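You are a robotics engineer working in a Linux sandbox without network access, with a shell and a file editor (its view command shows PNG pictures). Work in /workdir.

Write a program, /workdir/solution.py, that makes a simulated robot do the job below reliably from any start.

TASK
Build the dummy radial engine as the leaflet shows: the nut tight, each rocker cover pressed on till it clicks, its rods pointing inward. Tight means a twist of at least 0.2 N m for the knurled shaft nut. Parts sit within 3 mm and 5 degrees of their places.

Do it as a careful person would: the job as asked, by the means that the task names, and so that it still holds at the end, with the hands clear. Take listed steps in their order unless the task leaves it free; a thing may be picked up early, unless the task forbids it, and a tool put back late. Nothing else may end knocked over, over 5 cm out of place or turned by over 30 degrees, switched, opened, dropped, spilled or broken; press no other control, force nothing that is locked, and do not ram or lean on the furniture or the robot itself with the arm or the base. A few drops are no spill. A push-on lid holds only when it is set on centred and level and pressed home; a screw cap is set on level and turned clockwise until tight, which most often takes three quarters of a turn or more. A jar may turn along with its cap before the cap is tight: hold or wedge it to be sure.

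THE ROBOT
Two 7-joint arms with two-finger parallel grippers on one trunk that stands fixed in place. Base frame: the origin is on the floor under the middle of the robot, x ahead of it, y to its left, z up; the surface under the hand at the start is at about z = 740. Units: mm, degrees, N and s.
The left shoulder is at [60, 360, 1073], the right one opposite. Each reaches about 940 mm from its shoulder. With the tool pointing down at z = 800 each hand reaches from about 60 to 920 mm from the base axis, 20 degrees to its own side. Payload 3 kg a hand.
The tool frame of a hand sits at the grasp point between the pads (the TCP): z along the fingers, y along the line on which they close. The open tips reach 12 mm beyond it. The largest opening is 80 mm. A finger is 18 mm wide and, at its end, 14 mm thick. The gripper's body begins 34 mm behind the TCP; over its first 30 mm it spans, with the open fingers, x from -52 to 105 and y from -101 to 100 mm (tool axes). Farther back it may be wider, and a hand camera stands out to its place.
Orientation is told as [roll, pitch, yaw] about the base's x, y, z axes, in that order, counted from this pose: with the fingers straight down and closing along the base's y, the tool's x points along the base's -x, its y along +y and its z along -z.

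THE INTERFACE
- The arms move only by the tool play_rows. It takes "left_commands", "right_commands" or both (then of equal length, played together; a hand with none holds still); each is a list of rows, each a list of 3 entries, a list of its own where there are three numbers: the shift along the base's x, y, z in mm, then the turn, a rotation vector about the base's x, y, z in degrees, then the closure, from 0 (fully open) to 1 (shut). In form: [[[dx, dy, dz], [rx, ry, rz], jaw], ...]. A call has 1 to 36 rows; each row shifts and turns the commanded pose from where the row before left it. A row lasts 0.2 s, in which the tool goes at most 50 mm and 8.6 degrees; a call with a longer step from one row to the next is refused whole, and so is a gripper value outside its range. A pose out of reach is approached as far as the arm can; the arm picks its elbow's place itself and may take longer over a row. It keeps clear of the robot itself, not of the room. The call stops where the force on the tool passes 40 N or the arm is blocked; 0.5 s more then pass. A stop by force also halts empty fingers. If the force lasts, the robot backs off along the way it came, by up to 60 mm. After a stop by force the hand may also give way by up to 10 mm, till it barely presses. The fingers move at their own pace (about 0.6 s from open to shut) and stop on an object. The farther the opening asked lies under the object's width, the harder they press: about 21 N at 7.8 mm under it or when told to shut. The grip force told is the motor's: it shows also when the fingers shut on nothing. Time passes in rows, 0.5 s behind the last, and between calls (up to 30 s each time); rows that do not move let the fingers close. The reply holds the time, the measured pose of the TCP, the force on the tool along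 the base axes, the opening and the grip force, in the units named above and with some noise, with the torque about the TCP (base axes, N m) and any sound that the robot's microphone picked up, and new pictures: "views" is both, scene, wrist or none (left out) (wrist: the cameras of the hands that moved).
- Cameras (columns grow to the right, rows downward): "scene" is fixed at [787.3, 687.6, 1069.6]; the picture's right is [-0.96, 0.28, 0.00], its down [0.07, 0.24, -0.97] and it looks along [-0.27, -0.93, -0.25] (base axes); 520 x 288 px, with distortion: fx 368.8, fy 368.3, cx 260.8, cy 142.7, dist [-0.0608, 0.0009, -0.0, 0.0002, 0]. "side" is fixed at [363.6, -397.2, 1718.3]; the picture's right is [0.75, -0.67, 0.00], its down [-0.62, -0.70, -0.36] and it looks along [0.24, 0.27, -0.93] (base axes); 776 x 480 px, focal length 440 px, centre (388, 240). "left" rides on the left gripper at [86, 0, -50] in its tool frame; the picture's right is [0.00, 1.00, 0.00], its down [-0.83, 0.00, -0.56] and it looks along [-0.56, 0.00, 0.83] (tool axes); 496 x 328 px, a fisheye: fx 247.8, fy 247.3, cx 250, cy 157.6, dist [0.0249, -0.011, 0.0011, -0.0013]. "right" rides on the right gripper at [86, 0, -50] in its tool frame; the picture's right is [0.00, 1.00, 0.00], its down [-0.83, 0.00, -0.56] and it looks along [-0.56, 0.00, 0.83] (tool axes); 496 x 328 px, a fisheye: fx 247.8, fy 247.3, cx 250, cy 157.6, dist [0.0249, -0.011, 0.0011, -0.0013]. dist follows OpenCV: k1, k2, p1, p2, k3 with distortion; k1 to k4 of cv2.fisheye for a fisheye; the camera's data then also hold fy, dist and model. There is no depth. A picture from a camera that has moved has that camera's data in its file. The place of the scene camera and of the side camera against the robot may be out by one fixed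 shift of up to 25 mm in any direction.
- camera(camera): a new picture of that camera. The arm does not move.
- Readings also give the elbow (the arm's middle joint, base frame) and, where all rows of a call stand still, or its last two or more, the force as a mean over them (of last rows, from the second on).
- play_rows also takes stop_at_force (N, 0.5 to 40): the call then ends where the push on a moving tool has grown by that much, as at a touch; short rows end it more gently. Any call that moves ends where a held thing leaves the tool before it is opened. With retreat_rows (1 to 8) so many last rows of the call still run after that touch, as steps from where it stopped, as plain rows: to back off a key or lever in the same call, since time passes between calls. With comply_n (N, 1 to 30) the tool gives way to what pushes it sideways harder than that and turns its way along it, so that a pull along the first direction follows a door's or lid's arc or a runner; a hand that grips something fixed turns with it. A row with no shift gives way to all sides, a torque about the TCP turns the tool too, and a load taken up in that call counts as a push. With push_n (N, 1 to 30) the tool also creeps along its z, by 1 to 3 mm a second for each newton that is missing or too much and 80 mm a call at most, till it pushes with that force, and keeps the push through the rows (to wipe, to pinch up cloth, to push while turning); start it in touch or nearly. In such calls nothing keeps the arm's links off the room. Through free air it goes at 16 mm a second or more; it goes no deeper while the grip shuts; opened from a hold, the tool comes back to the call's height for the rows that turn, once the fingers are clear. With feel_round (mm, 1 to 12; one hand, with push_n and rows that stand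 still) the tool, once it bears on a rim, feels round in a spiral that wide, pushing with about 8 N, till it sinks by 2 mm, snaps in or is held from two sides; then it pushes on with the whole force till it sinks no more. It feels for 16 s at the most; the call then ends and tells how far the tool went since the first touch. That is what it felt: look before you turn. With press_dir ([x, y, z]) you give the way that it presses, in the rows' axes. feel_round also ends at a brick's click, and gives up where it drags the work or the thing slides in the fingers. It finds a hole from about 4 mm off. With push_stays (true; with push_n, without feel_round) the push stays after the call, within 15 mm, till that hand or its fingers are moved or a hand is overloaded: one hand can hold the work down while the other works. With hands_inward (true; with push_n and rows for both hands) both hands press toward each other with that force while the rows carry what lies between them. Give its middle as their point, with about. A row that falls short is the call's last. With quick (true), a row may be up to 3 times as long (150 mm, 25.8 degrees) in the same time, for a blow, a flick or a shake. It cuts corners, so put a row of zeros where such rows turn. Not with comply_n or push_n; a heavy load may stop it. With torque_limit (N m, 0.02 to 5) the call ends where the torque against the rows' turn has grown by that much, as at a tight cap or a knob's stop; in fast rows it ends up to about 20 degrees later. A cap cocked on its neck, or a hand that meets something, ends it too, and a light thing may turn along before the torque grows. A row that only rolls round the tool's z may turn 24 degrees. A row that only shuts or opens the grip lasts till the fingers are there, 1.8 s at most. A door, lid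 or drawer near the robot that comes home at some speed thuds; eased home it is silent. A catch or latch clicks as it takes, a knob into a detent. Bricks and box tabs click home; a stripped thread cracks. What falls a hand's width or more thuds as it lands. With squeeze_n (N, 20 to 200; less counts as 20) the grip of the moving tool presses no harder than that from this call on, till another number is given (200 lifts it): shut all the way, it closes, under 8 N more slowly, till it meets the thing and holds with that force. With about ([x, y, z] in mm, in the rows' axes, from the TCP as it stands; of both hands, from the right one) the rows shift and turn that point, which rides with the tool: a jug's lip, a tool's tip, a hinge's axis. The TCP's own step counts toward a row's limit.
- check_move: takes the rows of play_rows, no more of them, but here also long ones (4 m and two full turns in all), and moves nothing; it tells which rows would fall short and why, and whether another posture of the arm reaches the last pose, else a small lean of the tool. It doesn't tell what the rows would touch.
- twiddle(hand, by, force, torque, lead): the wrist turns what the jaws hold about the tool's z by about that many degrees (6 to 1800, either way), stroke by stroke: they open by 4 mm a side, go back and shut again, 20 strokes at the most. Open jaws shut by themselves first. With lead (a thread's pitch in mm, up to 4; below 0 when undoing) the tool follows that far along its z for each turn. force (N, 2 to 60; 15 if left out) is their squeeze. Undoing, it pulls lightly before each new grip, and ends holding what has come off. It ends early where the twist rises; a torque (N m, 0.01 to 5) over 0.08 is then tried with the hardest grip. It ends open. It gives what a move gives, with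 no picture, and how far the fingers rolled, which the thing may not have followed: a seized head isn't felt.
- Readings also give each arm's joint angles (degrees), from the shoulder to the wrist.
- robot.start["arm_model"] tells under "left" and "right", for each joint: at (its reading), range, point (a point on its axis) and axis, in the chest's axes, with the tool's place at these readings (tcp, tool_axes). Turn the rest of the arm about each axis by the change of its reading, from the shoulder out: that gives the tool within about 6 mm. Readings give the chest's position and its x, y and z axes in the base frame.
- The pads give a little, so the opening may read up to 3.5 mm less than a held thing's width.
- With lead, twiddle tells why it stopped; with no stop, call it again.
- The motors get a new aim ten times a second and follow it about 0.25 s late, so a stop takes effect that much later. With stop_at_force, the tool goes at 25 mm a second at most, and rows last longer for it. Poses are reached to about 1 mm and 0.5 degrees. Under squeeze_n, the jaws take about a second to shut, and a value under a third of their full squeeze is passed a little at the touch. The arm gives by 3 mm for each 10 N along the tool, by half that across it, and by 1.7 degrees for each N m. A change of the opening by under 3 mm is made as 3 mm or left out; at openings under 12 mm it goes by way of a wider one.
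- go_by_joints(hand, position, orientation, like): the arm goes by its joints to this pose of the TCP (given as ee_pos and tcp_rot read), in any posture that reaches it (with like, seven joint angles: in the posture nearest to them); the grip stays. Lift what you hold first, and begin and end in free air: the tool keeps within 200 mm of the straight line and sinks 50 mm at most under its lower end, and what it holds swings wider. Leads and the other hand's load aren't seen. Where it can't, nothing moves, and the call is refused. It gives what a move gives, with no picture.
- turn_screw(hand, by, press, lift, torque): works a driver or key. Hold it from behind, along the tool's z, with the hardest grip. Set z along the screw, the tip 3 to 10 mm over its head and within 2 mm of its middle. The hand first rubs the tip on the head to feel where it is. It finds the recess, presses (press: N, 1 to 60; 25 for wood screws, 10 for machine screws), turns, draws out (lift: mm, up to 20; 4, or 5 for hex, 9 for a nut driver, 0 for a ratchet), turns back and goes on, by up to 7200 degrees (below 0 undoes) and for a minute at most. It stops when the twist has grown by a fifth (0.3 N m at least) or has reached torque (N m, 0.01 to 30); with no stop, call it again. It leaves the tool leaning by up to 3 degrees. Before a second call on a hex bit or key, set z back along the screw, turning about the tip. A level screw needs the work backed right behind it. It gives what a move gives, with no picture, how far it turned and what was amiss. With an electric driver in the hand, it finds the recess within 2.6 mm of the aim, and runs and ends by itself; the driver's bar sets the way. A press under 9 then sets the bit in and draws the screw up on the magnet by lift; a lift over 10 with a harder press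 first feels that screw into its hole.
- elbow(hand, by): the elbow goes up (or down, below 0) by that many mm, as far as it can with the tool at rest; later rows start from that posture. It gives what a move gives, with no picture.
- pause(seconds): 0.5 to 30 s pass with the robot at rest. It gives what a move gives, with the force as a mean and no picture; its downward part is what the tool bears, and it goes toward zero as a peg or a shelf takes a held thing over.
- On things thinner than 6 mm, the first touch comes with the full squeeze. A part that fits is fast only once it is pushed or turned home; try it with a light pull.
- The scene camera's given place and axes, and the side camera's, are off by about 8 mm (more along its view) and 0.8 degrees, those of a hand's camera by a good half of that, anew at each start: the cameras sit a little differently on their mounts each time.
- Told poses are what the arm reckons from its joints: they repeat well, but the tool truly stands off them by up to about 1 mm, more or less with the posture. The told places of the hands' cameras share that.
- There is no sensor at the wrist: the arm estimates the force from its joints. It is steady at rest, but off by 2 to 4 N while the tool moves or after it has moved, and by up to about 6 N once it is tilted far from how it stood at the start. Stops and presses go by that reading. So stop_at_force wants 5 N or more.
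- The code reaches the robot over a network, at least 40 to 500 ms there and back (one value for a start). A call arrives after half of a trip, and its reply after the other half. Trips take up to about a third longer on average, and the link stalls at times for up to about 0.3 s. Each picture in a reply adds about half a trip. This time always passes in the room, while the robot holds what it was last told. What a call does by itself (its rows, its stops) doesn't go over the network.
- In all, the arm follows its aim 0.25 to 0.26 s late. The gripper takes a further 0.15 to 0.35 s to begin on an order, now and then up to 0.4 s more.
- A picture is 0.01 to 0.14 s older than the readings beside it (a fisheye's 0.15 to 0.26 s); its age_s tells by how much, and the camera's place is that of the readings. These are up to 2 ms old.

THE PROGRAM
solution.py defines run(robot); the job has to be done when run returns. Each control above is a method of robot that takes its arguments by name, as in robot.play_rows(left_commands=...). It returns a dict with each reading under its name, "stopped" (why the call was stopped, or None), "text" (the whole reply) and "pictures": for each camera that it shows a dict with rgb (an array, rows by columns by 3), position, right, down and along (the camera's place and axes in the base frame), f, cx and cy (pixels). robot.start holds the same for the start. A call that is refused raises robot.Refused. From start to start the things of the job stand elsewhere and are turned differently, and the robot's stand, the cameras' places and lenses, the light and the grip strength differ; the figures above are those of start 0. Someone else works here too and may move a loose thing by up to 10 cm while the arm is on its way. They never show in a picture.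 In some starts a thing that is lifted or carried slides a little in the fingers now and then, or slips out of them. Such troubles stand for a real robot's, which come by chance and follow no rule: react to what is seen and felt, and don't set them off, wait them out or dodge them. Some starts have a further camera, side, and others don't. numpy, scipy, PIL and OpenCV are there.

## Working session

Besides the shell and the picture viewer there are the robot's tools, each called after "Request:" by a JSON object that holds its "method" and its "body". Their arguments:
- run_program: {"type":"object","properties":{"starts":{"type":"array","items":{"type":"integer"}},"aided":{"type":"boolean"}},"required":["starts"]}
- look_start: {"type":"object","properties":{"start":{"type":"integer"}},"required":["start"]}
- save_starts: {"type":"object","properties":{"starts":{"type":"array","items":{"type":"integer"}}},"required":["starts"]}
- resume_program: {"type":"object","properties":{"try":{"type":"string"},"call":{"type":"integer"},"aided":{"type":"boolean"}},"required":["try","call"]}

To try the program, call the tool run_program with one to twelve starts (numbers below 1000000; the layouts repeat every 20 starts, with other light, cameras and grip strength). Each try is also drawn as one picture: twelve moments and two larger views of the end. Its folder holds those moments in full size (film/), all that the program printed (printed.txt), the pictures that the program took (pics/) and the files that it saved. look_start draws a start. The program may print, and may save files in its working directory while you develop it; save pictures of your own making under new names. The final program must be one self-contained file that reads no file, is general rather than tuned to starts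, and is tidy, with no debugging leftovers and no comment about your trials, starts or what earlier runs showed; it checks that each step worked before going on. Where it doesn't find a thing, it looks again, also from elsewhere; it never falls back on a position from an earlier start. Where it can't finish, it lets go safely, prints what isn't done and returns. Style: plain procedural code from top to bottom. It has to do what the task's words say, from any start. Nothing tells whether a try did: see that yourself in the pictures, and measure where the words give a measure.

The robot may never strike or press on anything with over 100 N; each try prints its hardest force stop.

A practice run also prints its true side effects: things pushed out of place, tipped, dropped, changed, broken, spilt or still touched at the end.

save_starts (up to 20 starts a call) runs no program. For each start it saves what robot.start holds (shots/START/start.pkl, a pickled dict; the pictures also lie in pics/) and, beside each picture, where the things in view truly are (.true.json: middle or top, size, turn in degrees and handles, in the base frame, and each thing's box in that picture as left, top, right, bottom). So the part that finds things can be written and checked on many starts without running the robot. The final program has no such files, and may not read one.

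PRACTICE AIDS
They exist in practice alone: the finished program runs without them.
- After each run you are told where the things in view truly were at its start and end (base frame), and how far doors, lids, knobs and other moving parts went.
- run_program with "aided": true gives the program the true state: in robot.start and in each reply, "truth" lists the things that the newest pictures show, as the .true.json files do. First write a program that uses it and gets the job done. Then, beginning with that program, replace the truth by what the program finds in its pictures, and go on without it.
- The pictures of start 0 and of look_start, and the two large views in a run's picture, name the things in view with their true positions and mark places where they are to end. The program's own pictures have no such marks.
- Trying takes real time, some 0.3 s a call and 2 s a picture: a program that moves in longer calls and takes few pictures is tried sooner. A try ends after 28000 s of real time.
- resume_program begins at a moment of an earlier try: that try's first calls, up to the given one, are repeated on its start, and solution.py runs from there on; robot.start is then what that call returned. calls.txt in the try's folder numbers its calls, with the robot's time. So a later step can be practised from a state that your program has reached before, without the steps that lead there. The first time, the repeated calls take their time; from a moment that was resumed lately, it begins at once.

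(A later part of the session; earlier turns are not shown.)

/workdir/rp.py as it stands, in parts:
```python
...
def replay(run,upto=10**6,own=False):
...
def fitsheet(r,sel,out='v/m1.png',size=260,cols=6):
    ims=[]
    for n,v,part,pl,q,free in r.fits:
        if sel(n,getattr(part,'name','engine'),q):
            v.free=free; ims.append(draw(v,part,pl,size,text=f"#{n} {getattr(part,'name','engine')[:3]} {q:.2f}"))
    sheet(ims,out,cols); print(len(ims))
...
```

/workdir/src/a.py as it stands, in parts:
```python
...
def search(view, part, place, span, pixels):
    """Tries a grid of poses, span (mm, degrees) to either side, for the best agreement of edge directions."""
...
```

```bash
cd /workdir && cat src/f.py src/c.py
```

```text
# The job

def look_over(job):
    """Finds the engine and the loose parts anew, and measures the cameras' places if that is still to do."""
    views = read_room(job) if job.mat is None else survey_views(job)
    locate_engine(job, views)
    for arm in job.arms:
        if not arm.calibrated:
            calibrate(job, arm)
    doubtful = locate_parts(job, views)
    for arm in job.arms:
        if arm.load:
            lay_down(job, arm)
    if job.begun and any(missing(job, part) for part in KIT):
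        views += inspect_seats(job, next_part(job))
    for part in KIT:
        hunt(job, part, views, [centre_of(item) for item in doubtful if item.part is part])


def build(job):
    for part in KIT:
        for _ in range(3 * len(part.seats) + 5):
            if open_seats(job, part):
                mount_one(job, part)
        if open_seats(job, part):
            raise Mishap(f"a {part.name} would not go on")
        if part is NUT and not job.tight:
            tighten_nut(job)
    if job.unpressed:
        press_all_covers(job)


def work(job):
    """Builds on, with a fresh look after each mishap, till the job is done or several in a row bring no progress."""
    farthest = setbacks = 0
    while setbacks < MOST_SETBACKS:
        try:
            look_over(job)
            build(job)
            return
        except Mishap as mishap:
            print("Looking again:", mishap)
            setbacks = 1 if len(job.mounted) > farthest else setbacks + 1
            farthest = max(farthest, len(job.mounted))
    raise RuntimeError("too much went wrong")


def withdraw(job):
    """Puts down what a hand still holds and takes both hands clear."""
    for arm in sorted(job.arms, key=lambda arm: arm.parked):
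        try:
            if arm.load:
                lay_down(job, arm)
        except (Mishap, RuntimeError) as trouble:
            print("While putting a part down:", trouble)
        try:
            park(job, arm)
        except (Mishap, RuntimeError) as trouble:
            print("While taking a hand clear:", trouble)


def run(robot):
    job = Record(arms=[make_arm(robot, hand) for hand in HANDS], mat=None, plate=None, wall=-1000.0, leaflet_foot=1000.0,
                 leaflet=np.zeros((0, 3)), clutter=np.zeros((0, 3)), loose=[], failed_grasps=[], surveys=0, begun=False,
                 tight=False, unpressed=False)
    set_mounted(job, [])
    try:
        work(job)
    except (RuntimeError, robot.Refused) as trouble:
        print("Stopping:", trouble)
    withdraw(job)
    undone = [f"{len(open_seats(job, part))} x {part.name} not mounted" for part in KIT if open_seats(job, part)]
    undone += ["the nut is not tight"] * (not job.tight) + ["a rocker cover may not have clicked"] * job.unpressed
    print("Not done: " + "; ".join(undone) if undone else "The engine is built.")
# Choosing how to take a part

LEANS = np.array([pose(pitch=pitch) for pitch in range(-70, 87, 2)])


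def open_seats(job, part):
    return [seat for seat in part.seats if not any(other is part and apart(seat, at) < 10 for other, at in job.mounted)]


def missing(job, part):
    """How many parts of this kind are neither mounted nor known to lie anywhere."""
    return len(open_seats(job, part)) - sum(item.part is part for item in job.loose)


def next_part(job):
    return next((part for part in KIT if open_seats(job, part)), None)


def set_mounted(job, mounted):
    job.mounted, job.engine = mounted, joined([(PLATE, np.eye(4))] + mounted)


def on_engine(job, item):
    return np.hypot(*(centre_of(item) - job.plate[:3, 3])[:2]) < 105


def effort(job, arm, points, tool, way, least_room=3.5):
    """How awkward it is for this arm to stand at tool with its fingers open; infinite where it can't."""
    room = clearance(job, points, tool, way.opening)
    if room < least_room or posture(job, arm, tool) is None:
        return np.inf
    failed = sum(alike(tool, grasp, 8) for grasp in job.failed_grasps)
    return way.cost + max(12 - room, 0) + np.hypot(*(tool[:2, 3] - arm.pivots[0, :2])) / 150 + 20 * failed


def turned(part, place):
    """The poses that mean the same for this part."""
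    return [place] if part.keyed else [place @ pose(yaw=yaw) for yaw in range(0, 360, 15)]


def release_pose(part, tool):
    """Over the shaft the palm stays above it, and the part slides the rest of the way by itself."""
    return tool if part.keyed else at_height(tool, max(tool[2, 3], TABLE + SHAFT_TOP + 4 - PALM))


def cheapest(options):
    """The first entry of the (cost, ...) tuples with the least finite cost, or None."""
    return min((option for option in options if option[0] < np.inf), key=lambda option: option[0], default=None)


def ways_to_seat(job, part, seat):
    """(cost, arm, hold, the part's pose on the plate) for each way to bring a part to this seat."""
    points = obstacles(job)
    ways = [cheapest((effort(job, arm, points, release_pose(part, job.plate @ at @ way.grasp), way, 1.5), arm, way, at)
                     for at in turned(part, seat)) for arm in job.arms for way in part.holds]
    return [way for way in ways if way]


def way_to_take(job, arm, item, way):
    """(cost, the item's pose as the hand takes it), or None."""
    points = obstacles(job, item)
    return cheapest((effort(job, arm, points, place @ way.grasp, way), place) for place in turned(item.part, item.place))


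def plan_mounting(job, part, items):
    """The best way to bring one of these items straight to an open seat, the most awkward seat first; or None."""
    items, takes = [item for item in items if item.part is part and tilt_of(item.place) < 8], {}
    seats = [ways_to_seat(job, part, seat) for seat in open_seats(job, part)]
    for ways in sorted(seats, key=lambda ways: -min([99] + [way[0] for way in ways])):
        plans = []
        for cost, arm, way, at in ways:
            for item in items:
                if (arm, item, way) not in takes:
                    takes[arm, item, way] = way_to_take(job, arm, item, way)
                take = takes[arm, item, way]
                if take:
                    plans.append((cost + take[0] + 2 * arm.parked,
                                  Record(arm=arm, item=item, way=way, start=take[1], seat=at)))
        if plans:
            return cheapest(plans)[1]
    return None


def ways_to_release(part, held):
    """The costs and the hand's poses over the table for the leans at which it may let go; an upright part costs least."""
    up = LEANS[:, 2, :3].T
    hand, load = corners_of(hand_boxes(80)) @ up, (apply(held, part.cloud) @ up).min(0)
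    height = np.max([0.5 - load, 1.5 - hand.min((0, 1)), 6 - hand[2:].min((0, 1))], axis=0)
    tilt = np.degrees(np.arccos(np.clip(held[:3, 2] @ up, -1, 1)))
    tools = LEANS.copy()
    tools[:, 2, 3] = TABLE + height
    return np.maximum(tilt - 20, 0) + 0.2 * tilt + 0.4 * (height + load), tools


def pinch(points):
    """Where the pads meet these points (hand's frame): the middle, the width, and how loosely (0 is best); or None."""
    outside = np.max([np.abs(points[:, 0]) - 5.5, -8.5 - points[:, 2], points[:, 2] - 3], axis=0)
    inner = points[outside < 0]
    if len(inner) < 6 or np.ptp(inner[:, 1]) < 10:
        return None
    low, high, faced = inner[:, 1].min(), inner[:, 1].max(), points[outside < 3.5, 1]
    one, other = inner[inner[:, 1] < low + 0.7, ::2], inner[inner[:, 1] > high - 0.7, ::2]
    skew = np.linalg.norm(np.max([one.min(0) - other.max(0), other.min(0) - one.max(0), [0, 0]], axis=0)) / (high - low)
    taper = (np.ptp(points[outside < 6, 1]) - high + low) / 12
    return ((faced.min() + faced.max()) / 2, np.ptp(faced), skew + taper) if skew < 0.5 and taper < 0.7 else None


def other_holds(item):
    """The ways to take this item as it lies, with the fingers closing level, the best first."""
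    part, own, ways = item.part, apply(item.place, item.part.cloud), []
    centre = apply(item.place, part.core.mean(0))
    lowest = max(apply(item.place, part.core)[:, 2].min() - 4, TABLE + 2)
    for pitch, aside, rise in lattice((-20, -10, 0, 20, 40), (-14, -6, 0, 6, 14), (0, 3.5, 7, 14)):
        lean = hold(aside, lowest + rise, 0, 0, pitch)
        for yaw in range(0, 360, 10):
            tool = pose(*centre[:2], 0, yaw) @ lean.grasp
            met = pinch(apply(inv(tool), own))
            if met:
                tool, width = tool @ pose(y=met[0]), met[1]
                slant = 45 - abs(np.degrees(np.arccos(tool[:3, 1] @ item.place[:3, 0] * 0.9999)) % 90 - 45)
                cost = lean.cost + abs(aside) / 3 + rise / 2 + 30 * met[2] + width / 5 + part.keyed * max(slant - 5, 0) / 2
                if tilt_of(item.place) > 8:
                    cost += ways_to_release(part, inv(tool) @ item.place)[0].min()
                ways += [Record(grasp=inv(item.place) @ tool, width=width, opening=min(width + spare, 80), cost=cost + extra)
                         for spare, extra in ((SPARE_OPENING, 0), (7, 3)) if width < 76]
    return sorted(ways, key=lambda way: way.cost)


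def plan_fetching(job, items):
    """The best way to take one of these items in any hold, so as to lay it down better; or None."""
    least, best = np.inf, None
    for item in items:
        points, own = obstacles(job, item), apply(item.place, item.part.cloud)
        for way in other_holds(item):
            tool = item.place @ way.grasp
            room = gap(own, tool, hand_boxes(way.opening)) if way.cost + 2 < least else 0
            for arm in job.arms if room > 1.8 else ():
                cost = effort(job, arm, points, tool, way, 2) + 6 * max(4.5 - room, 0)
                if cost < least:
                    least, best = cost, Record(arm=arm, item=item, way=way, start=item.place, seat=None)
    return best


def plan_dragging(job, items):
    """The best way to set the shut fingertips on one of these items and draw it toward the open; or None."""
    plans = []
    for item in items:
        points, centre = obstacles(job, item), apply(item.place, item.part.core.mean(0))
        plumb = centre + np.outer(np.arange(0, 60, 0.5), (0, 0, 1))
        depths = [(apply(inv(item.place), plumb) @ faces[:, :3].T + faces[:, 3]).max(1) for faces in item.part.solids]
        top, centre = plumb[np.min(depths, axis=0) < 0.5, 2].max(), centre[:2]
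        away = centre - job.plate[:2, 3]
        away = away if np.hypot(*away) < 160 else job.mat.mean(0) - centre
        shift = pose(*18 * away / np.hypot(*away))
        for pitch, roll in ((0, 0), (20, 0), (-20, 0), (0, 25), (0, -25)):
            way = Record(opening=0, cost=2 * bool(pitch or roll))
            for yaw in range(0, 360, 15):
                tool = pose(*centre, top - 5, yaw, pitch, roll) @ pose(-9 * np.sign(pitch), 14 * np.sign(roll), 12)
                if clearance(job, points, shift @ tool, 0) > 0.5:
                    plans += [(effort(job, arm, points, tool, way, 0.5),
                               Record(arm=arm, item=item, way=None, start=tool, end=shift @ tool)) for arm in job.arms]
    best = cheapest(plans)


def free_place(job, arm):
    """The hand's pose for laying its load down on the mat, best so that the part can then go to an open seat.

    A part that will topple is let go far from the table's edge, with the fingers pointing away from that.
    """
    load, points = arm.load, obstacles(job)
    onward = [option for seat in open_seats(job, load.part) for option in ways_to_seat(job, load.part, seat)]
    costs, releases = ways_to_release(load.part, load.held)
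    topples = tilt_of(releases[costs.argmin()] @ load.held) > 25
    spots = lattice(np.arange(job.mat[0, 0] + 50 + 100 * topples, job.mat[1, 0] - 49, 25),
                    np.arange(job.wall + 150 + 80 * topples, job.mat[1, 1] - 49, 25))
    room = np.array([np.linalg.norm(points[:, :2] - spot, axis=1).min() for spot in spots])
    spots = spots[np.argsort(0.1 * np.linalg.norm(spots - (480, 0), axis=1) - np.minimum(room, 110))][:25]
    for release in releases[np.argsort(costs)[::5]]:
        fallback = None
        for spot in spots:
            near = points[np.linalg.norm(points[:, :2] - spot, axis=1) < 70, :2]
            for yaw in (0, 45, -45, 90, -90, 135, -135, 180)[::-1 if topples else 1]:
                tool = pose(*spot, 0, yaw) @ release
                item = Record(part=load.part, place=tool @ load.held)
                shadow = apply(item.place, load.part.cloud[::5])[:, None, :2]
                if (np.linalg.norm(shadow - near, axis=-1).min(initial=99) > 12
                        and effort(job, arm, points, tool, load.way) < np.inf):
                    if tilt_of(item.place) > 8 or any(way_to_take(job, taker, item, way) for _, taker, way, _ in onward):
                        return tool
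                    fallback = tool if fallback is None else fallback
        if fallback is not None:
            return fallback
    raise RuntimeError(f"there is no room to lay the {load.part.name} down")
```

```bash
cd /workdir && cat > tmp_cyl.py <<'E'
import re,glob,numpy as np
rows=[]
for f in sorted(glob.glob('runs/02[0-5]_*/log.txt')+glob.glob('runs/01[5-9]_*/log.txt')):
    L=open(f).read().split('\n')
    for i,l in enumerate(L):
        if l.strip().startswith('fit cylinder') and L[i-1].strip().startswith('fit engine') and 'fit rocker' in L[i-2]:
            q=float(re.search(r'q (\S+)',l).group(1)); d=[float(x) for x in re.search(r'\[(.*?)\]',l).group(1).split()]
            pitch=None
            for k in range(i,0,-1):
                if L[k].startswith('#'):
                    pitch=float(re.findall(r'\[(.*?)\]',L[k])[1].split(',')[1]); break
            res=None;stop=0;n=0
            for m in L[i+1:i+12]:
                n+=m.startswith('#')
                if 'STOP' in m: stop=1
                if m.startswith('ENTER'): res=m; break
            if res: rows.append((f[5:-8],q,d[0],d[1],d[5],pitch,stop,n,res[19:]))
print(len(rows))
a=np.array([r[1:8] for r in rows])
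print('pct |dx|',np.percentile(np.hypot(a[:,1],a[:,2]),[50,80,90,95,99]))
for r in rows:
    if np.hypot(r[2],r[3])>1.0 or r[7]>2 or 'False' in r[8]: print(r)
E
python3 tmp_cyl.py; grep -n "^def fit(" -A48 src/a.py
```

```text
93
pct |dx| [0.22203603 0.61888198 0.77001897 1.88133058 2.36263099]
('019_start0', 0.72, 0.68, -0.08, 0.09, 0.0, 0, 4, 'True height -0.7 err [-0.44 -0.78 -0.16]')
('019_start0', 0.64, -0.1, -0.28, 0.26, 0.0, 0, 5, 'True height -0.7 err [ 0.13  0.37 -0.06]')
('019_start0', 0.66, 0.18, 0.09, 0.49, 0.1, 0, 5, 'False height 3.8 err [ 2.17  0.94 -0.22]')
('019_start0', 0.68, 0.06, 0.11, -0.05, 1.4, 0, 5, 'True height -1.2 err [ 0.41 -1.02 -0.46]')
('019_start0', 0.68, 1.35, -0.51, 0.23, 15.0, 0, 4, 'True height -0.6 err [ 0.43  0.5  -0.02]')
('019_start0', 0.73, 0.04, 0.12, 0.57, 0.1, 0, 4, 'True height -0.4 err [ 0.55 -0.16 -0.39]')
('019_start0', 0.0, -0.0, 0.0, -0.0, 32.0, 0, 3, 'True height 0.3 err [ 0.3  -0.1   0.06]')
('019_start0', 0.68, -0.25, 0.59, -0.6, -0.1, 0, 5, 'True height -0.7 err [-0.48  0.86  0.09]')
('019_start5', 0.77, -0.09, 0.03, 0.01, 0.1, 0, 4, 'True height -0.2 err [ 0.77 -0.56 -0.11]')
('019_start5', 0.64, 0.15, -0.05, -0.12, -0.1, 0, 5, 'True height -0.7 err [-0.85  0.52 -0.15]')
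('019_start5', 0.71, -0.12, 0.15, 0.31, -0.2, 0, 3, 'True height -0.2 err [ 0.32 -0.34  0.15]')
('019_start5', 0.7, -0.36, -0.07, -0.01, 14.9, 0, 3, 'True height 0.6 err [ 0.58 -0.22 -0.1 ]')
('019_start5', 0.69, 1.6, 0.51, 0.22, 14.9, 0, 4, 'True height -0.5 err [ 0.92 -0.27 -0.16]')
('019_start5', 0.0, 0.0, -0.0, -0.0, 31.9, 0, 3, 'True height 0.4 err [ 0.33  0.1  -0.03]')
('019_start5', 0.72, -0.12, 0.55, 0.1, 0.1, 0, 4, 'True height -0.8 err [-0.21  0.56 -0.2 ]')
('020_start23', 0.65, -0.08, -0.13, -0.36, 0.1, 0, 3, 'True height -0.3 err [ 0.27 -0.13 -0.23]')
('020_start23', 0.69, -0.03, -0.27, 0.25, 0.1, 0, 3, 'True height -0.7 err [ 0.91 -0.45 -0.12]')
('020_start28', 0.52, -0.1, -0.04, -0.08, 0.0, 0, 3, 'True height -0.4 err [-0.71 -0.42  0.09]')
('020_start28', 0.63, -0.12, -0.01, -0.01, -0.1, 0, 4, 'False height 5.0 err [ 2.39  1.04 -0.22]')
('020_start28', 0.64, 0.26, -0.05, -0.11, 0.7, 0, 3, 'True height -0.7 err [ 0.68 -1.17 -0.12]')
('020_start28', 0.67, 0.1, 0.1, -0.18, 0.1, 0, 4, 'True height -0.7 err [-0.49  0.93  0.08]')
('021_start22', 0.68, -0.03, 0.04, 0.11, 0.0, 0, 4, 'True height -0.7 err [ 0.08 -0.58  0.  ]')
('021_start22', 0.6, -0.01, -0.17, -0.12, -0.1, 0, 3, 'True height -0.4 err [-0.36  0.13 -0.09]')
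('022_start0', 0.63, 0.09, -0.05, -0.14, 0.2, 0, 3, 'True height -0.4 err [-0.32 -0.06 -0.3 ]')
('022_start0', 0.75, -0.06, 0.07, -0.29, 0.1, 0, 4, 'True height -0.5 err [-0.2   0.88  0.03]')
('022_start0', 0.6, -0.09, -0.41, -0.74, -0.1, 0, 3, 'True height -0.9 err [-0.03  0.17  0.08]')
('022_start0', 0.75, 0.07, 0.06, -0.63, 0.0, 0, 4, 'True height -1.3 err [1.07 1.03 0.19]')
('023_start101', 0.7, 0.3, 0.1, -0.06, 0.2, 0, 3, 'True height -0.4 err [ 0.04 -0.07 -0.11]')
('023_start101', 0.62, -0.6, -0.14, 0.2, 0.0, 0, 4, 'True height -1.1 err [-0.58 -0.1  -0.23]')
('023_start104', 0.69, -0.18, -0.13, -0.02, -0.1, 0, 3, 'True height -0.7 err [-0.56 -0.3  -0.08]')
('023_start104', 0.53, 1.58, 1.55, 0.32, 15.0, 1, 4, 'True height -0.9 err [-0.72 -0.49 -0.04]')
('023_start111', 0.66, -0.17, 0.07, 0.4, 12.0, 0, 3, 'True height -0.9 err [ 0.84 -0.3  -0.21]')
('023_start111', 0.66, -0.55, -0.03, -0.29, 0.1, 0, 3, 'True height -0.5 err [ 0.21 -0.11 -0.36]')
('023_start111', 0.69, -0.06, -0.07, 0.26, 0.0, 1, 3, 'True height -0.9 err [-0.95 -0.17 -0.04]')
('023_start111', 0.55, 2.38, -0.18, 0.15, 14.8, 1, 4, 'True height -0.9 err [-0.2   1.34  0.05]')
('025_start120', 0.62, -0.14, -0.06, 0.19, 0.0, 0, 3, 'True height -0.3 err [ 0.45 -0.2  -0.3 ]')
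('025_start120', 0.7, -0.43, 0.01, 1.32, 12.1, 0, 3, 'True height -0.1 err [ 0.18 -0.17 -0.27]')
('025_start120', 0.59, 1.54, 0.05, 0.27, 15.0, 0, 4, 'True height -0.6 err [ 0.75 -0.21 -0.28]')
('025_start120', 0.57, -0.39, -0.68, 0.05, 31.9, 0, 4, 'True height -0.1 err [-0.13 -0.33 -0.34]')
('025_start121', 0.65, 0.37, 0.1, -0.0, 0.0, 0, 4, 'True height -1.0 err [ 0.11 -1.29 -0.32]')
('025_start121', 0.62, 0.16, -0.06, 0.21, 0.1, 0, 4, 'True height -0.4 err [-0.39 -0.17  0.02]')
('025_start121', 0.66, -0.07, 0.08, 0.27, 0.0, 0, 3, 'True height -0.8 err [ 0.42 -1.03 -0.12]')
('025_start121', 0.73, -0.03, 0.09, -0.22, -0.1, 0, 3, 'True height -1.0 err [ 0.45 -0.28 -0.21]')
('025_start121', 0.42, 1.64, 0.03, 0.3, 14.9, 0, 2, 'True height 0.3 err [0.54 0.17 0.15]')
('025_start122', 0.72, 0.32, -0.09, 0.46, 0.1, 0, 4, 'True height -0.7 err [ 0.13 -1.15 -0.12]')
('025_start122', 0.61, -0.04, 0.01, 0.67, 0.1, 0, 3, 'True height -1.0 err [-0.03  0.03 -0.  ]')
('025_start122', 0.64, -0.71, -0.08, 0.23, 0.1, 0, 3, 'True height -0.8 err [ 0.62 -1.01 -0.19]')
('025_start122', 0.79, -0.09, -0.07, 0.33, -0.1, 0, 3, 'True height -0.3 err [0.22 0.26 0.19]')
('025_start122', 0.7, 0.14, 0.14, 0.5, 0.1, 0, 3, 'True height -1.1 err [ 1.84 -0.58 -0.3 ]')
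('025_start122', 0.57, -0.28, -0.28, 0.54, -0.1, 0, 3, 'True height -0.2 err [ 0.18 -0.03 -0.16]')
('025_start136', 0.74, -0.54, 0.08, 0.1, 0.0, 0, 3, 'True height -0.5 err [-0.11  0.92 -0.24]')
('025_start136', 0.53, 2.17, -0.25, 0.41, 14.9, 1, 4, 'False height 4.0 err [0.06 1.71 0.21]')
('025_start136', 0.63, 2.36, 0.05, 0.21, 15.0, 1, 4, 'False height 6.2 err [2.12 0.09 0.05]')
('025_start136', 0.62, 2.25, 0.23, -0.03, 14.8, 1, 4, 'False height 4.1 err [-0.13  1.76 -0.19]')
('025_start136', 0.65, -0.27, -0.2, -0.85, 0.1, 1, 4, 'True height -0.5 err [ 0.28 -0.08 -0.27]')
('025_start136', 0.76, 0.2, -0.04, 0.03, 0.2, 0, 3, 'True height -1.0 err [ 0.33  0.99 -0.18]')
('025_start136', 0.82, -0.28, -0.02, 0.04, -0.1, 1, 3, 'True height -0.8 err [-0.03  0.18 -0.36]')
390:def fit(view, part, place, span, slack=None):
391-    """The part's pose within span (x, y, z, roll, pitch, yaw in its own axes) of place, and the fit's quality.
392-
393-    With slack, the likely error of place on these axes, it keeps to place in what the view leaves open.
394-    """
395-    axes = np.array([1, 1, 1, 1, 1, part.keyed], float)
396-    span = axes * span
397-    turns = np.linspace(-span[5], span[5], 2 * max(int(np.ceil(span[5] / 12)), 1) + 1)[1::2]
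398-    tries = [search(view, part, place @ pose(yaw=turn), np.minimum(span, [99] * 5 + [12]), 1.8) for turn in turns]
399-    best = search(view, part, max(tries, key=lambda found: found[1])[0], np.minimum(span, 2), 0.9)[0]
400-    return refine([view], part, best, *((best, np.minimum(span, 2)) if slack is None else (place, axes * slack)))
401-
402-
403-def fit_lying(view, part, place, span):
404-    """Like fit, but with span in level axes about the part's middle, however the part lies."""
405-    middle = pose(*apply(place, part.middle))
406-    lie = inv(middle) @ place
407-    found, quality = fit(view, joined([(part, lie)], part.keyed or 10 < tilt_of(place) < 170), middle, span)
408-    return found @ lie, quality
409-
410-
411-# Reading the bench
412-
413-CELL = 2.0
414-GRID = np.stack(np.meshgrid(np.arange(150, 1000, CELL), np.arange(-750, 750, CELL), [TABLE], indexing="ij"), -1)[:, :, 0]
415-MAT_TINT = (-0.38, 0.2)
416-
417-
418-def tints(view):
419-    """Per pixel: log(red / green), log(green / blue) and log(green), with the colour cast taken out by the mat."""
420-    red, green, blue = cv2.split(np.log(cv2.GaussianBlur(view.soft, (0, 0), 0.7) - 20))
421-    tint = np.dstack([red - green, green - blue, green])
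422-    mat = (tint[..., 0] < -0.2) & (tint[..., 1] > 0) & (view.free > 0)
423-    if mat.sum() > 2000:
424-        tint[..., :2] += np.float32(MAT_TINT - np.median(tint[mat][:, :2], axis=0))
425-    return tint
426-
427-
428-def overhead(views):
429-    """The tints of the table top on GRID, each cell from the nearest camera that sees it (NaN where none does)."""
430-    top, nearest = np.full(GRID.shape, np.nan, np.float32), np.full(GRID.shape[:2], np.inf)
431-    for view in views:
432-        uv, distance = project(view, GRID), np.linalg.norm(GRID - view.camera[:3, 3], axis=-1)
433-        better = (sample(cv2.erode(view.free, disc(25), borderValue=1), uv) > 0.99) & (distance < nearest)
434-        top[better], nearest[better] = sample(tints(view), uv[better]), distance[better]
435-    return top
436-
437-
438-def patches(mask, close=1, clean=1):
```

```bash
cd /workdir && cat >> tmp_cyl.py <<'E'
print('---- tilted')
for r in rows:
    if abs(r[5])>5: print(r)
E
python3 tmp_cyl.py | sed -n '/---- tilted/,$p'; ls runs/025_start136/pics | head -100 | tr '\n' ' '; grep -n "^def search" -B2 -A50 src/a.py | head -120
```

```text
---- tilted
('019_start0', 0.68, 1.35, -0.51, 0.23, 15.0, 0, 4, 'True height -0.6 err [ 0.43  0.5  -0.02]')
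('019_start0', 0.0, -0.0, 0.0, -0.0, 32.0, 0, 3, 'True height 0.3 err [ 0.3  -0.1   0.06]')
('019_start5', 0.7, -0.36, -0.07, -0.01, 14.9, 0, 3, 'True height 0.6 err [ 0.58 -0.22 -0.1 ]')
('019_start5', 0.69, 1.6, 0.51, 0.22, 14.9, 0, 4, 'True height -0.5 err [ 0.92 -0.27 -0.16]')
('019_start5', 0.0, 0.0, -0.0, -0.0, 31.9, 0, 3, 'True height 0.4 err [ 0.33  0.1  -0.03]')
('020_start23', 0.66, -0.54, -0.31, -0.36, 15.1, 0, 2, 'True height 0.4 err [ 0.41 -0.11 -0.06]')
('020_start23', 0.77, -0.18, 0.17, 0.02, 12.1, 0, 2, 'True height -0.2 err [ 0.66 -0.04 -0.06]')
('020_start28', 0.7, -0.33, 0.21, -0.15, 12.1, 0, 2, 'True height -0.3 err [ 0.53 -0.11 -0.09]')
('022_start0', 0.69, -0.06, -0.09, 0.22, 14.9, 0, 2, 'True height 0.5 err [0.75 0.36 0.32]')
('023_start104', 0.53, 1.58, 1.55, 0.32, 15.0, 1, 4, 'True height -0.9 err [-0.72 -0.49 -0.04]')
('023_start111', 0.66, -0.17, 0.07, 0.4, 12.0, 0, 3, 'True height -0.9 err [ 0.84 -0.3  -0.21]')
('023_start111', 0.55, 2.38, -0.18, 0.15, 14.8, 1, 4, 'True height -0.9 err [-0.2   1.34  0.05]')
('025_start120', 0.7, -0.43, 0.01, 1.32, 12.1, 0, 3, 'True height -0.1 err [ 0.18 -0.17 -0.27]')
('025_start120', 0.59, 1.54, 0.05, 0.27, 15.0, 0, 4, 'True height -0.6 err [ 0.75 -0.21 -0.28]')
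('025_start120', 0.77, -0.28, -0.05, 0.24, 11.9, 0, 2, 'True height 1.1 err [ 0.5   0.49 -0.  ]')
('025_start120', 0.57, -0.39, -0.68, 0.05, 31.9, 0, 4, 'True height -0.1 err [-0.13 -0.33 -0.34]')
('025_start121', 0.42, 1.64, 0.03, 0.3, 14.9, 0, 2, 'True height 0.3 err [0.54 0.17 0.15]')
('025_start136', 0.73, -0.2, -0.04, 0.2, 14.9, 0, 2, 'True height 0.5 err [ 0.2   0.69 -0.09]')
('025_start136', 0.53, 2.17, -0.25, 0.41, 14.9, 1, 4, 'False height 4.0 err [0.06 1.71 0.21]')
('025_start136', 0.63, 2.36, 0.05, 0.21, 15.0, 1, 4, 'False height 6.2 err [2.12 0.09 0.05]')
('025_start136', 0.62, 2.25, 0.23, -0.03, 14.8, 1, 4, 'False height 4.1 err [-0.13  1.76 -0.19]')
000_left.json 000_left.png 000_right.json 000_right.png 000_scene.json 000_scene.png 000_side.json 000_side.png 003_left.json 003_left.png 007_right.json 007_right.png 012_left.json 012_left.png 014_left.json 014_left.png 017_left.json 017_left.png 019_left.json 019_left.png 023_right.json 023_right.png 026_right.json 026_right.png 028_right.json 028_right.png 031_right.json 031_right.png 035_left.json 035_left.png 039_left.json 039_left.png 043_left.json 043_left.png 045_left.json 045_left.png 048_left.json 048_left.png 050_left.json 050_left.png 054_right.json 054_right.png 057_right.json 057_right.png 059_right.json 059_right.png 062_right.json 062_right.png 066_left.json 066_left.png 069_left.json 069_left.png 073_left.json 073_left.png 077_left.json 077_left.png 081_left.json 081_left.png 085_left.json 085_left.png 090_right.json 090_right.png 093_right.json 093_right.png 097_right.json 097_right.png 101_right.json 101_right.png 104_right.json 104_right.png 108_right.json 108_right.png 114_left.json 114_left.png 121_left.json 121_left.png 127_left.json 127_left.png 130_left.json 130_left.png 137_left.json 137_left.png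 142_left.json 142_left.png 145_left.json 145_left.png 152_left.json 152_left.png 157_left.json 157_left.png 160_left.json 160_left.png 167_left.json 167_left.png 172_left.json 172_left.png 175_left.json 175_left.png 182_left.json 182_left.png 330-
331-
332:def search(view, part, place, span, pixels):
333-    """Tries a grid of poses, span (mm, degrees) to either side, for the best agreement of edge directions."""
334-    points, normal, weight, shown = seen_edges(view, part, place)
335-    if shown < 0.15:
336-        return place, 0.0
337-    chosen = np.searchsorted(np.cumsum(weight), (np.arange(240) + 0.5) / 240 * weight.sum())
338-    uv, rates = (a.astype(np.float32) for a in pixel_rates(view, place, points[chosen]))
339-    paces = pixels / np.maximum(np.sqrt((rates ** 2).sum(1).mean(0)), 0.05)
340-    axes = [np.linspace(-s, s, 2 * int(np.ceil(s / pace)) + 1) for s, pace in zip(span, paces)]
341-    grid = lattice(*axes).astype(np.float32)
342-    expected = doubled(normal[chosen]).ravel().astype(np.float32)
343-    score = np.concatenate([
344-        sample(view.grain, uv + (chunk @ rates.reshape(-1, 6).T).reshape(len(chunk), -1, 2)).reshape(len(chunk), -1)
345-        @ expected for chunk in np.array_split(grid, len(grid) // 2000 + 1)])
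346-    return place @ nudge(grid[score.argmax()]), score.max() / len(chosen)
347-
348-
349-def edge_offsets(view, uv, normal, width):
350-    """How far along its normal each sample's nearest edge lies (pixels), and how clear that edge is (0 to 1)."""
351-    s = np.arange(-width - 0.75, width + 0.8, 0.25)
352-    profile = sample(view.soft, uv[:, None] + s[:, None] * normal[:, None])
353-    profile = vivid(profile / np.maximum(profile.mean(1, keepdims=True), 1))
354-    slope = np.linalg.norm(profile[:, 4:] - profile[:, :-4], axis=-1)
355-    before, here, after, s = slope[:, :-2], slope[:, 1:-1], slope[:, 2:], s[3:-3]
356-    merit = np.where((here >= before) & (here > after) & (here > 0.035), np.sqrt(here) / (1 + (s / width) ** 2), 0)
357-    peak = np.arange(len(uv)), merit.argmax(1)
358-    shift = (before - after)[peak] / np.minimum(2 * (before - 2 * here + after)[peak], -1e-9)
359-    return s[peak[1]] + 0.25 * np.clip(shift, -1, 1), np.where(merit[peak] > 0, here[peak] / (here[peak] + 0.1), 0)
360-
361-
362-def match_edges(view, edges, place, width):
363-    """For each edge sample: its rates along its normal, its offset, its edge's strength, its weight, and if it agrees."""
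364-    points, normal, weight, _ = edges
365-    uv, rates = pixel_rates(view, place, points)
366-    offset, strength = edge_offsets(view, uv, normal, width)
367-    grain = sample(view.grain, uv)
368-    parallel = (grain * doubled(normal)).sum(1) > 0.5 * np.linalg.norm(grain, axis=1)
369-    return np.einsum("nk,nkj->nj", normal, rates), offset, strength, weight, parallel & (np.abs(offset) < 0.9)
370-
371-
372-def refine(views, part, place, expected, slack):
373-    """Pulls the part's edges onto the pictures'; slack is the likely error of the expected pose on its six axes.
374-
375-    Returns the pose and the share of the edges that agree with the pictures.
376-    """
377-    seen = [(view, edges) for view in views for edges in [seen_edges(view, part, place)] if edges[3] >= 0.15]
378-    if not seen:
379-        return place, 0.0
380-    moved = between(np.eye(4), inv(expected) @ place) / np.where(slack > 0, slack, np.inf)
381-    for width in (2.5, 2.0, 1.5, 1.5, 1.5):
382-        matches = [match_edges(view, edges, place, width) for view, edges in seen]
```

```bash
cd /workdir && python3 -c "
import cv2,numpy as np,glob
fs=[f for f in sorted(glob.glob('runs/025_start136/pics/*_right.png')) if 385<int(f.split('/')[-1][:3])<420]
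print(fs)
ims=[cv2.resize(cv2.imread(f)[60:300,130:370],None,fx=2.5,fy=2.5,interpolation=cv2.INTER_CUBIC) for f in (fs[0],fs[2],fs[-1])]
cv2.imwrite('v.png',np.hstack(ims))"
```

```text
['runs/025_start136/pics/400_right.png', 'runs/025_start136/pics/403_right.png', 'runs/025_start136/pics/410_right.png', 'runs/025_start136/pics/416_right.png', 'runs/025_start136/pics/419_right.png']
```

```bash
cd /workdir && cat rp.py | head -80; cat wrap.txt | head -120
```

```text
"""Offline replay of a tape with the current source (or the run's own with own=True)."""
from off import *
import io,contextlib
class End(BaseException): pass
def tape(run):
    f=open(f'/workdir/runs/{run}/tape.pkl','rb'); T=[]
    while True:
        try: T.append(pickle.load(f))
        except Exception: return T
def replay(run,upto=10**6,own=False):
    T=tape(run)
    class Taped:
        offline=True; Refused=KeyError; start=T[0][2]; fits=[]; n=0
        def __getattr__(s,name):
            def call(**kw):
                s.n+=1
                if s.n>=min(len(T),upto+1) or T[s.n][0]!=name: raise End()
                return T[s.n][2]
            return call
    src=open(f'/workdir/runs/{run}/solution.py').read().split('\n\n\n_run = run')[0]+'\n' if own else open('/workdir/main.py').read()
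    G={'__name__':'x'}; exec(src+open('/workdir/wrap.txt').read().replace('REPLAY_HERE','[]'),G); r=Taped(); out=io.StringIO()
    with contextlib.redirect_stdout(out):
        try: G['run'](r)
        except End: pass
    r.log=out.getvalue(); r.G=G
    return r
def fitsheet(r,sel,out='v/m1.png',size=260,cols=6):
    ims=[]
    for n,v,part,pl,q,free in r.fits:
        if sel(n,getattr(part,'name','engine'),q):
            v.free=free; ims.append(draw(v,part,pl,size,text=f"#{n} {getattr(part,'name','engine')[:3]} {q:.2f}"))
    sheet(ims,out,cols); print(len(ims))
def pics(run,ns,out='v/m1.png',cols=3):
    T=tape(run); ims=[]
    for n in ns:
        for p in T[n][2]['pictures'].values():
            im=(255*(p['rgb'][::-1,::-1,::-1]/255.)**0.8).astype(np.uint8).copy(); cv2.putText(im,str(n),(5,18),0,0.6,(255,255,255),2); ims.append(im)
    sheet(ims,out,cols)


_run = run


def run(robot):
    import os, pickle, sys, time, traceback
    np.set_printoptions(linewidth=250, suppress=True, precision=2)
    offline = type(robot).__name__ == "Taped"
    log = sys.stdout if offline else open("log.txt", "w", buffering=1)
    tape = open(os.devnull if offline else "tape.pkl", "wb")
    old = REPLAY_HERE
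    G = globals()
    state = dict(n=0, quiet=0, job=None)

    def say(*a):
        print(*a, file=log)

    class Proxy:
        Refused = robot.Refused
        start = old[0][2] if old else robot.start

        def __getattr__(self, name):
            def call(**kw):
                state["n"] += 1
                n = state["n"]
                try:
                    r = old[n][2] if n < len(old) else getattr(robot, name)(**kw)
                except robot.Refused as x:
                    say("REFUSED", name, kw.get("position"), kw.get("orientation"), x)
                    state["n"] -= 1
                    raise
                pickle.dump((name, kw, r), tape); tape.flush()
                h = kw.get("hand") or ("left" if "left_commands" in kw else "right")
                heard = [l for l in r["text"].split("\n") if l.startswith("heard")]
                say(f"#{n} {r['clock']} {h[0]}{'J' if name[0] == 'g' else len(kw.get(h + '_commands', []))}", r[h + "_ee_pos"], r[h + "_tcp_rot"], "op", r[h + "_opening"],
                    r[h + "_grasp_force"], "F", r[h + "_force"], "T", r[h + "_wrist_torque"][2], "PIC" if r.get("pictures") else "", "STOP " + r["stopped"] if r["stopped"] else "", *heard,
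                    *([np.round(r[h + "_joint angles"]).astype(int).tolist()] if name[0] == "g" else []))
                return r
            return call
    pickle.dump(("start", {}, Proxy.start), tape)

    def patch(name, after, quiet=0):
        f = G[name]
        def g(*a, **k):
            state["quiet"] += quiet
            try:
                r = f(*a, **k)
            finally:
                state["quiet"] -= quiet
            after(r, *a, **k)
            return r
        G[name] = g

    def on_fit(r, view, part, place, span, slack=None):
        if not state["quiet"]:
            say("   fit", getattr(part, "name", "engine"), "q %.2f" % r[1], between(np.eye(4), inv(place) @ r[0]), "at", r[0][:3, 3], "%.1f" % yaw_of(r[0]))
            if offline:
                robot.fits.append((state["n"], view, part, r[0], r[1], view.free.copy()))
    patch("fit", on_fit)
    patch("fit_lying", on_fit, 1)
    patch("see_seated", lambda r, view, part, place: say("   SEATED", part.name, r if r is None else between(np.eye(4), inv(place) @ r)))
    patch("find_fallen", lambda r, views, part, known, spot: (say("FALLEN", part.name, "q %.2f" % r[1], "spot", spot, "at", apply(r[0], part.core.mean(0)), Rotation.from_matrix(r[0][:3, :3]).as_euler("xyz", True).round(), "tilt %.0f" % tilt_of(r[0])), offline and robot.fits.append((state["n"], views[0], part, r[0], r[1], views[0].free))))
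    patch("seek", lambda r, job, part, spot: say("SEEK", part.name, spot, r))
    patch("swing_ends", lambda r, job, arm, *a: arm.load and say("   carry", r[1][2, 3] - TABLE))
    patch("free_place", lambda r, job, arm: say("FREE", r[:3, 3], Rotation.from_matrix(r[:3, :3]).as_euler("xyz", True).round(), "tilt %.0f" % tilt_of(r @ arm.load.held), "fall %.0f" % (apply(r @ arm.load.held, arm.load.part.cloud)[:, 2].min() - TABLE)))
    patch("find_parts", lambda r, *a: say("PARTS", [(i.part.name[:3], *i.place[:2, 3].round().astype(int).tolist(), round(yaw_of(i.place)), round(float(i.quality), 2), *([round(tilt_of(i.place))] if tilt_of(i.place) > 1 else [])) for i in r]), 1)
    patch("find_engine", lambda r, *a: say("ENGINE", r[0][:2, 3], round(yaw_of(r[0])), r[1]), 1)
    patch("fit_mount", lambda r, *a: say("MOUNT", between(np.eye(4), r[0]), r[1][:2, 3], round(yaw_of(r[1]), 1), "misfit %.2f" % r[2]))
    patch("read_room", lambda r, job: say("ROOM", job.mat.ravel(), job.wall, job.leaflet_foot, np.ptp(job.leaflet[job.leaflet[:, 2] == TABLE, 1]) if len(job.leaflet) else None, len(job.clutter)))
    def on_plan(r, job, part, *a):
        if r:
            say("PLAN", r.item.part.name, r.arm.hand, "hold", r.item.part.holds.index(r.way) if r.seat is not None else Rotation.from_matrix((r.start @ r.way.grasp)[:3, :3]).as_euler("xyz", True).round(), "cost %.0f w %.0f/%.0f" % (r.way.cost, r.way.width, r.way.opening), "tilt %.0f" % tilt_of(r.start), "from", r.start[:3, 3], round(yaw_of(r.start)),
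                "seat %d" % round(yaw_of(r.seat) / SLOT) if r.seat is not None else "RELAY")
    patch("plan_mounting", on_plan)
    patch("plan_fetching", on_plan)
    patch("plan_dragging", lambda r, *a: say("DRAG", r and (r.arm.hand, r.start[:3, 3], Rotation.from_matrix(r.start[:3, :3]).as_euler("xyz", True).round(), r.end[:3, 3])))
    patch("set_mounted", lambda r, job, m: (state.update(job=job), say("MOUNTED", len(m))))
    patch("enter", lambda r, arm, part, goal: say("ENTER", part.name, r, "height %.1f" % (arm.tool[2, 3] - goal[2, 3]), "err", between(goal, arm.tool)[[0, 1, 5]]))
    def shout(*a):
        say("SAY", *a)
        if not offline:
            sys.stdout.write(f"#{state['n']} " + " ".join(map(str, a)) + "\n")
    G["print"] = lambda *a, **k: __import__("builtins").print(*a, **k) if k else shout(*a)
    t = time.process_time()
    try:
        _run(Proxy())
    except Exception:
        if offline:
            raise
        shout(traceback.format_exc()[-600:])
    say("END cpu %.0f" % (time.process_time() - t))
```

```bash
cd /workdir && export OMP_NUM_THREADS=1 OPENBLAS_NUM_THREADS=1 && cat > tmp2.py <<'E'
from rp import *
r=replay('025_start136',420,own=True)
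fitsheet(r,lambda n,name,q: n in (389,394,417,572) ,size=380,cols=4)
E
time python3 tmp2.py
```

```text
Traceback (most recent call last):
  File "/workdir/tmp2.py", line 3, in <module>
    fitsheet(r,lambda n,name,q: n in (389,394,417,572) ,size=380,cols=4)
    ~~~~~~~~^^^^^^^^^^^^^^^^^^^^^^^^^^^^^^^^^^^^^^^^^^^^^^^^^^^^^^^^^^^^
  File "/workdir/rp.py", line 32, in fitsheet
    sheet(ims,out,cols); print(len(ims))
    ~~~~~^^^^^^^^^^^^^^
  File "/workdir/off.py", line 28, in sheet
    cv2.imwrite(out,np.vstack([np.hstack(ims[i:i+cols]) for i in range(0,len(ims),cols)]))
                    ~~~~~~~~~^^^^^^^^^^^^^^^^^^^^^^^^^^^^^^^^^^^^^^^^^^^^^^^^^^^^^^^^^^^^
ValueError: need at least one array to concatenate

real	0m20.145s
user	0m20.877s
sys	0m0.817s
```

```bash
cd /workdir && export OMP_NUM_THREADS=1 OPENBLAS_NUM_THREADS=1 && python3 - <<'E'
s=open('rp.py').read()
s=s.replace("""                s.n+=1
""","""                if name=='go_by_joints' and s.n+1<len(T) and T[s.n+1][0]==name and np.abs(np.subtract(T[s.n+1][1]['position'],kw['position'])).max()>20: raise KeyError('refused')
                s.n+=1
""")
open('rp.py','w').write(s)
E
time python3 tmp2.py
```

```text
12
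real	0m50.676s
user	0m51.472s
sys	0m1.464s
```

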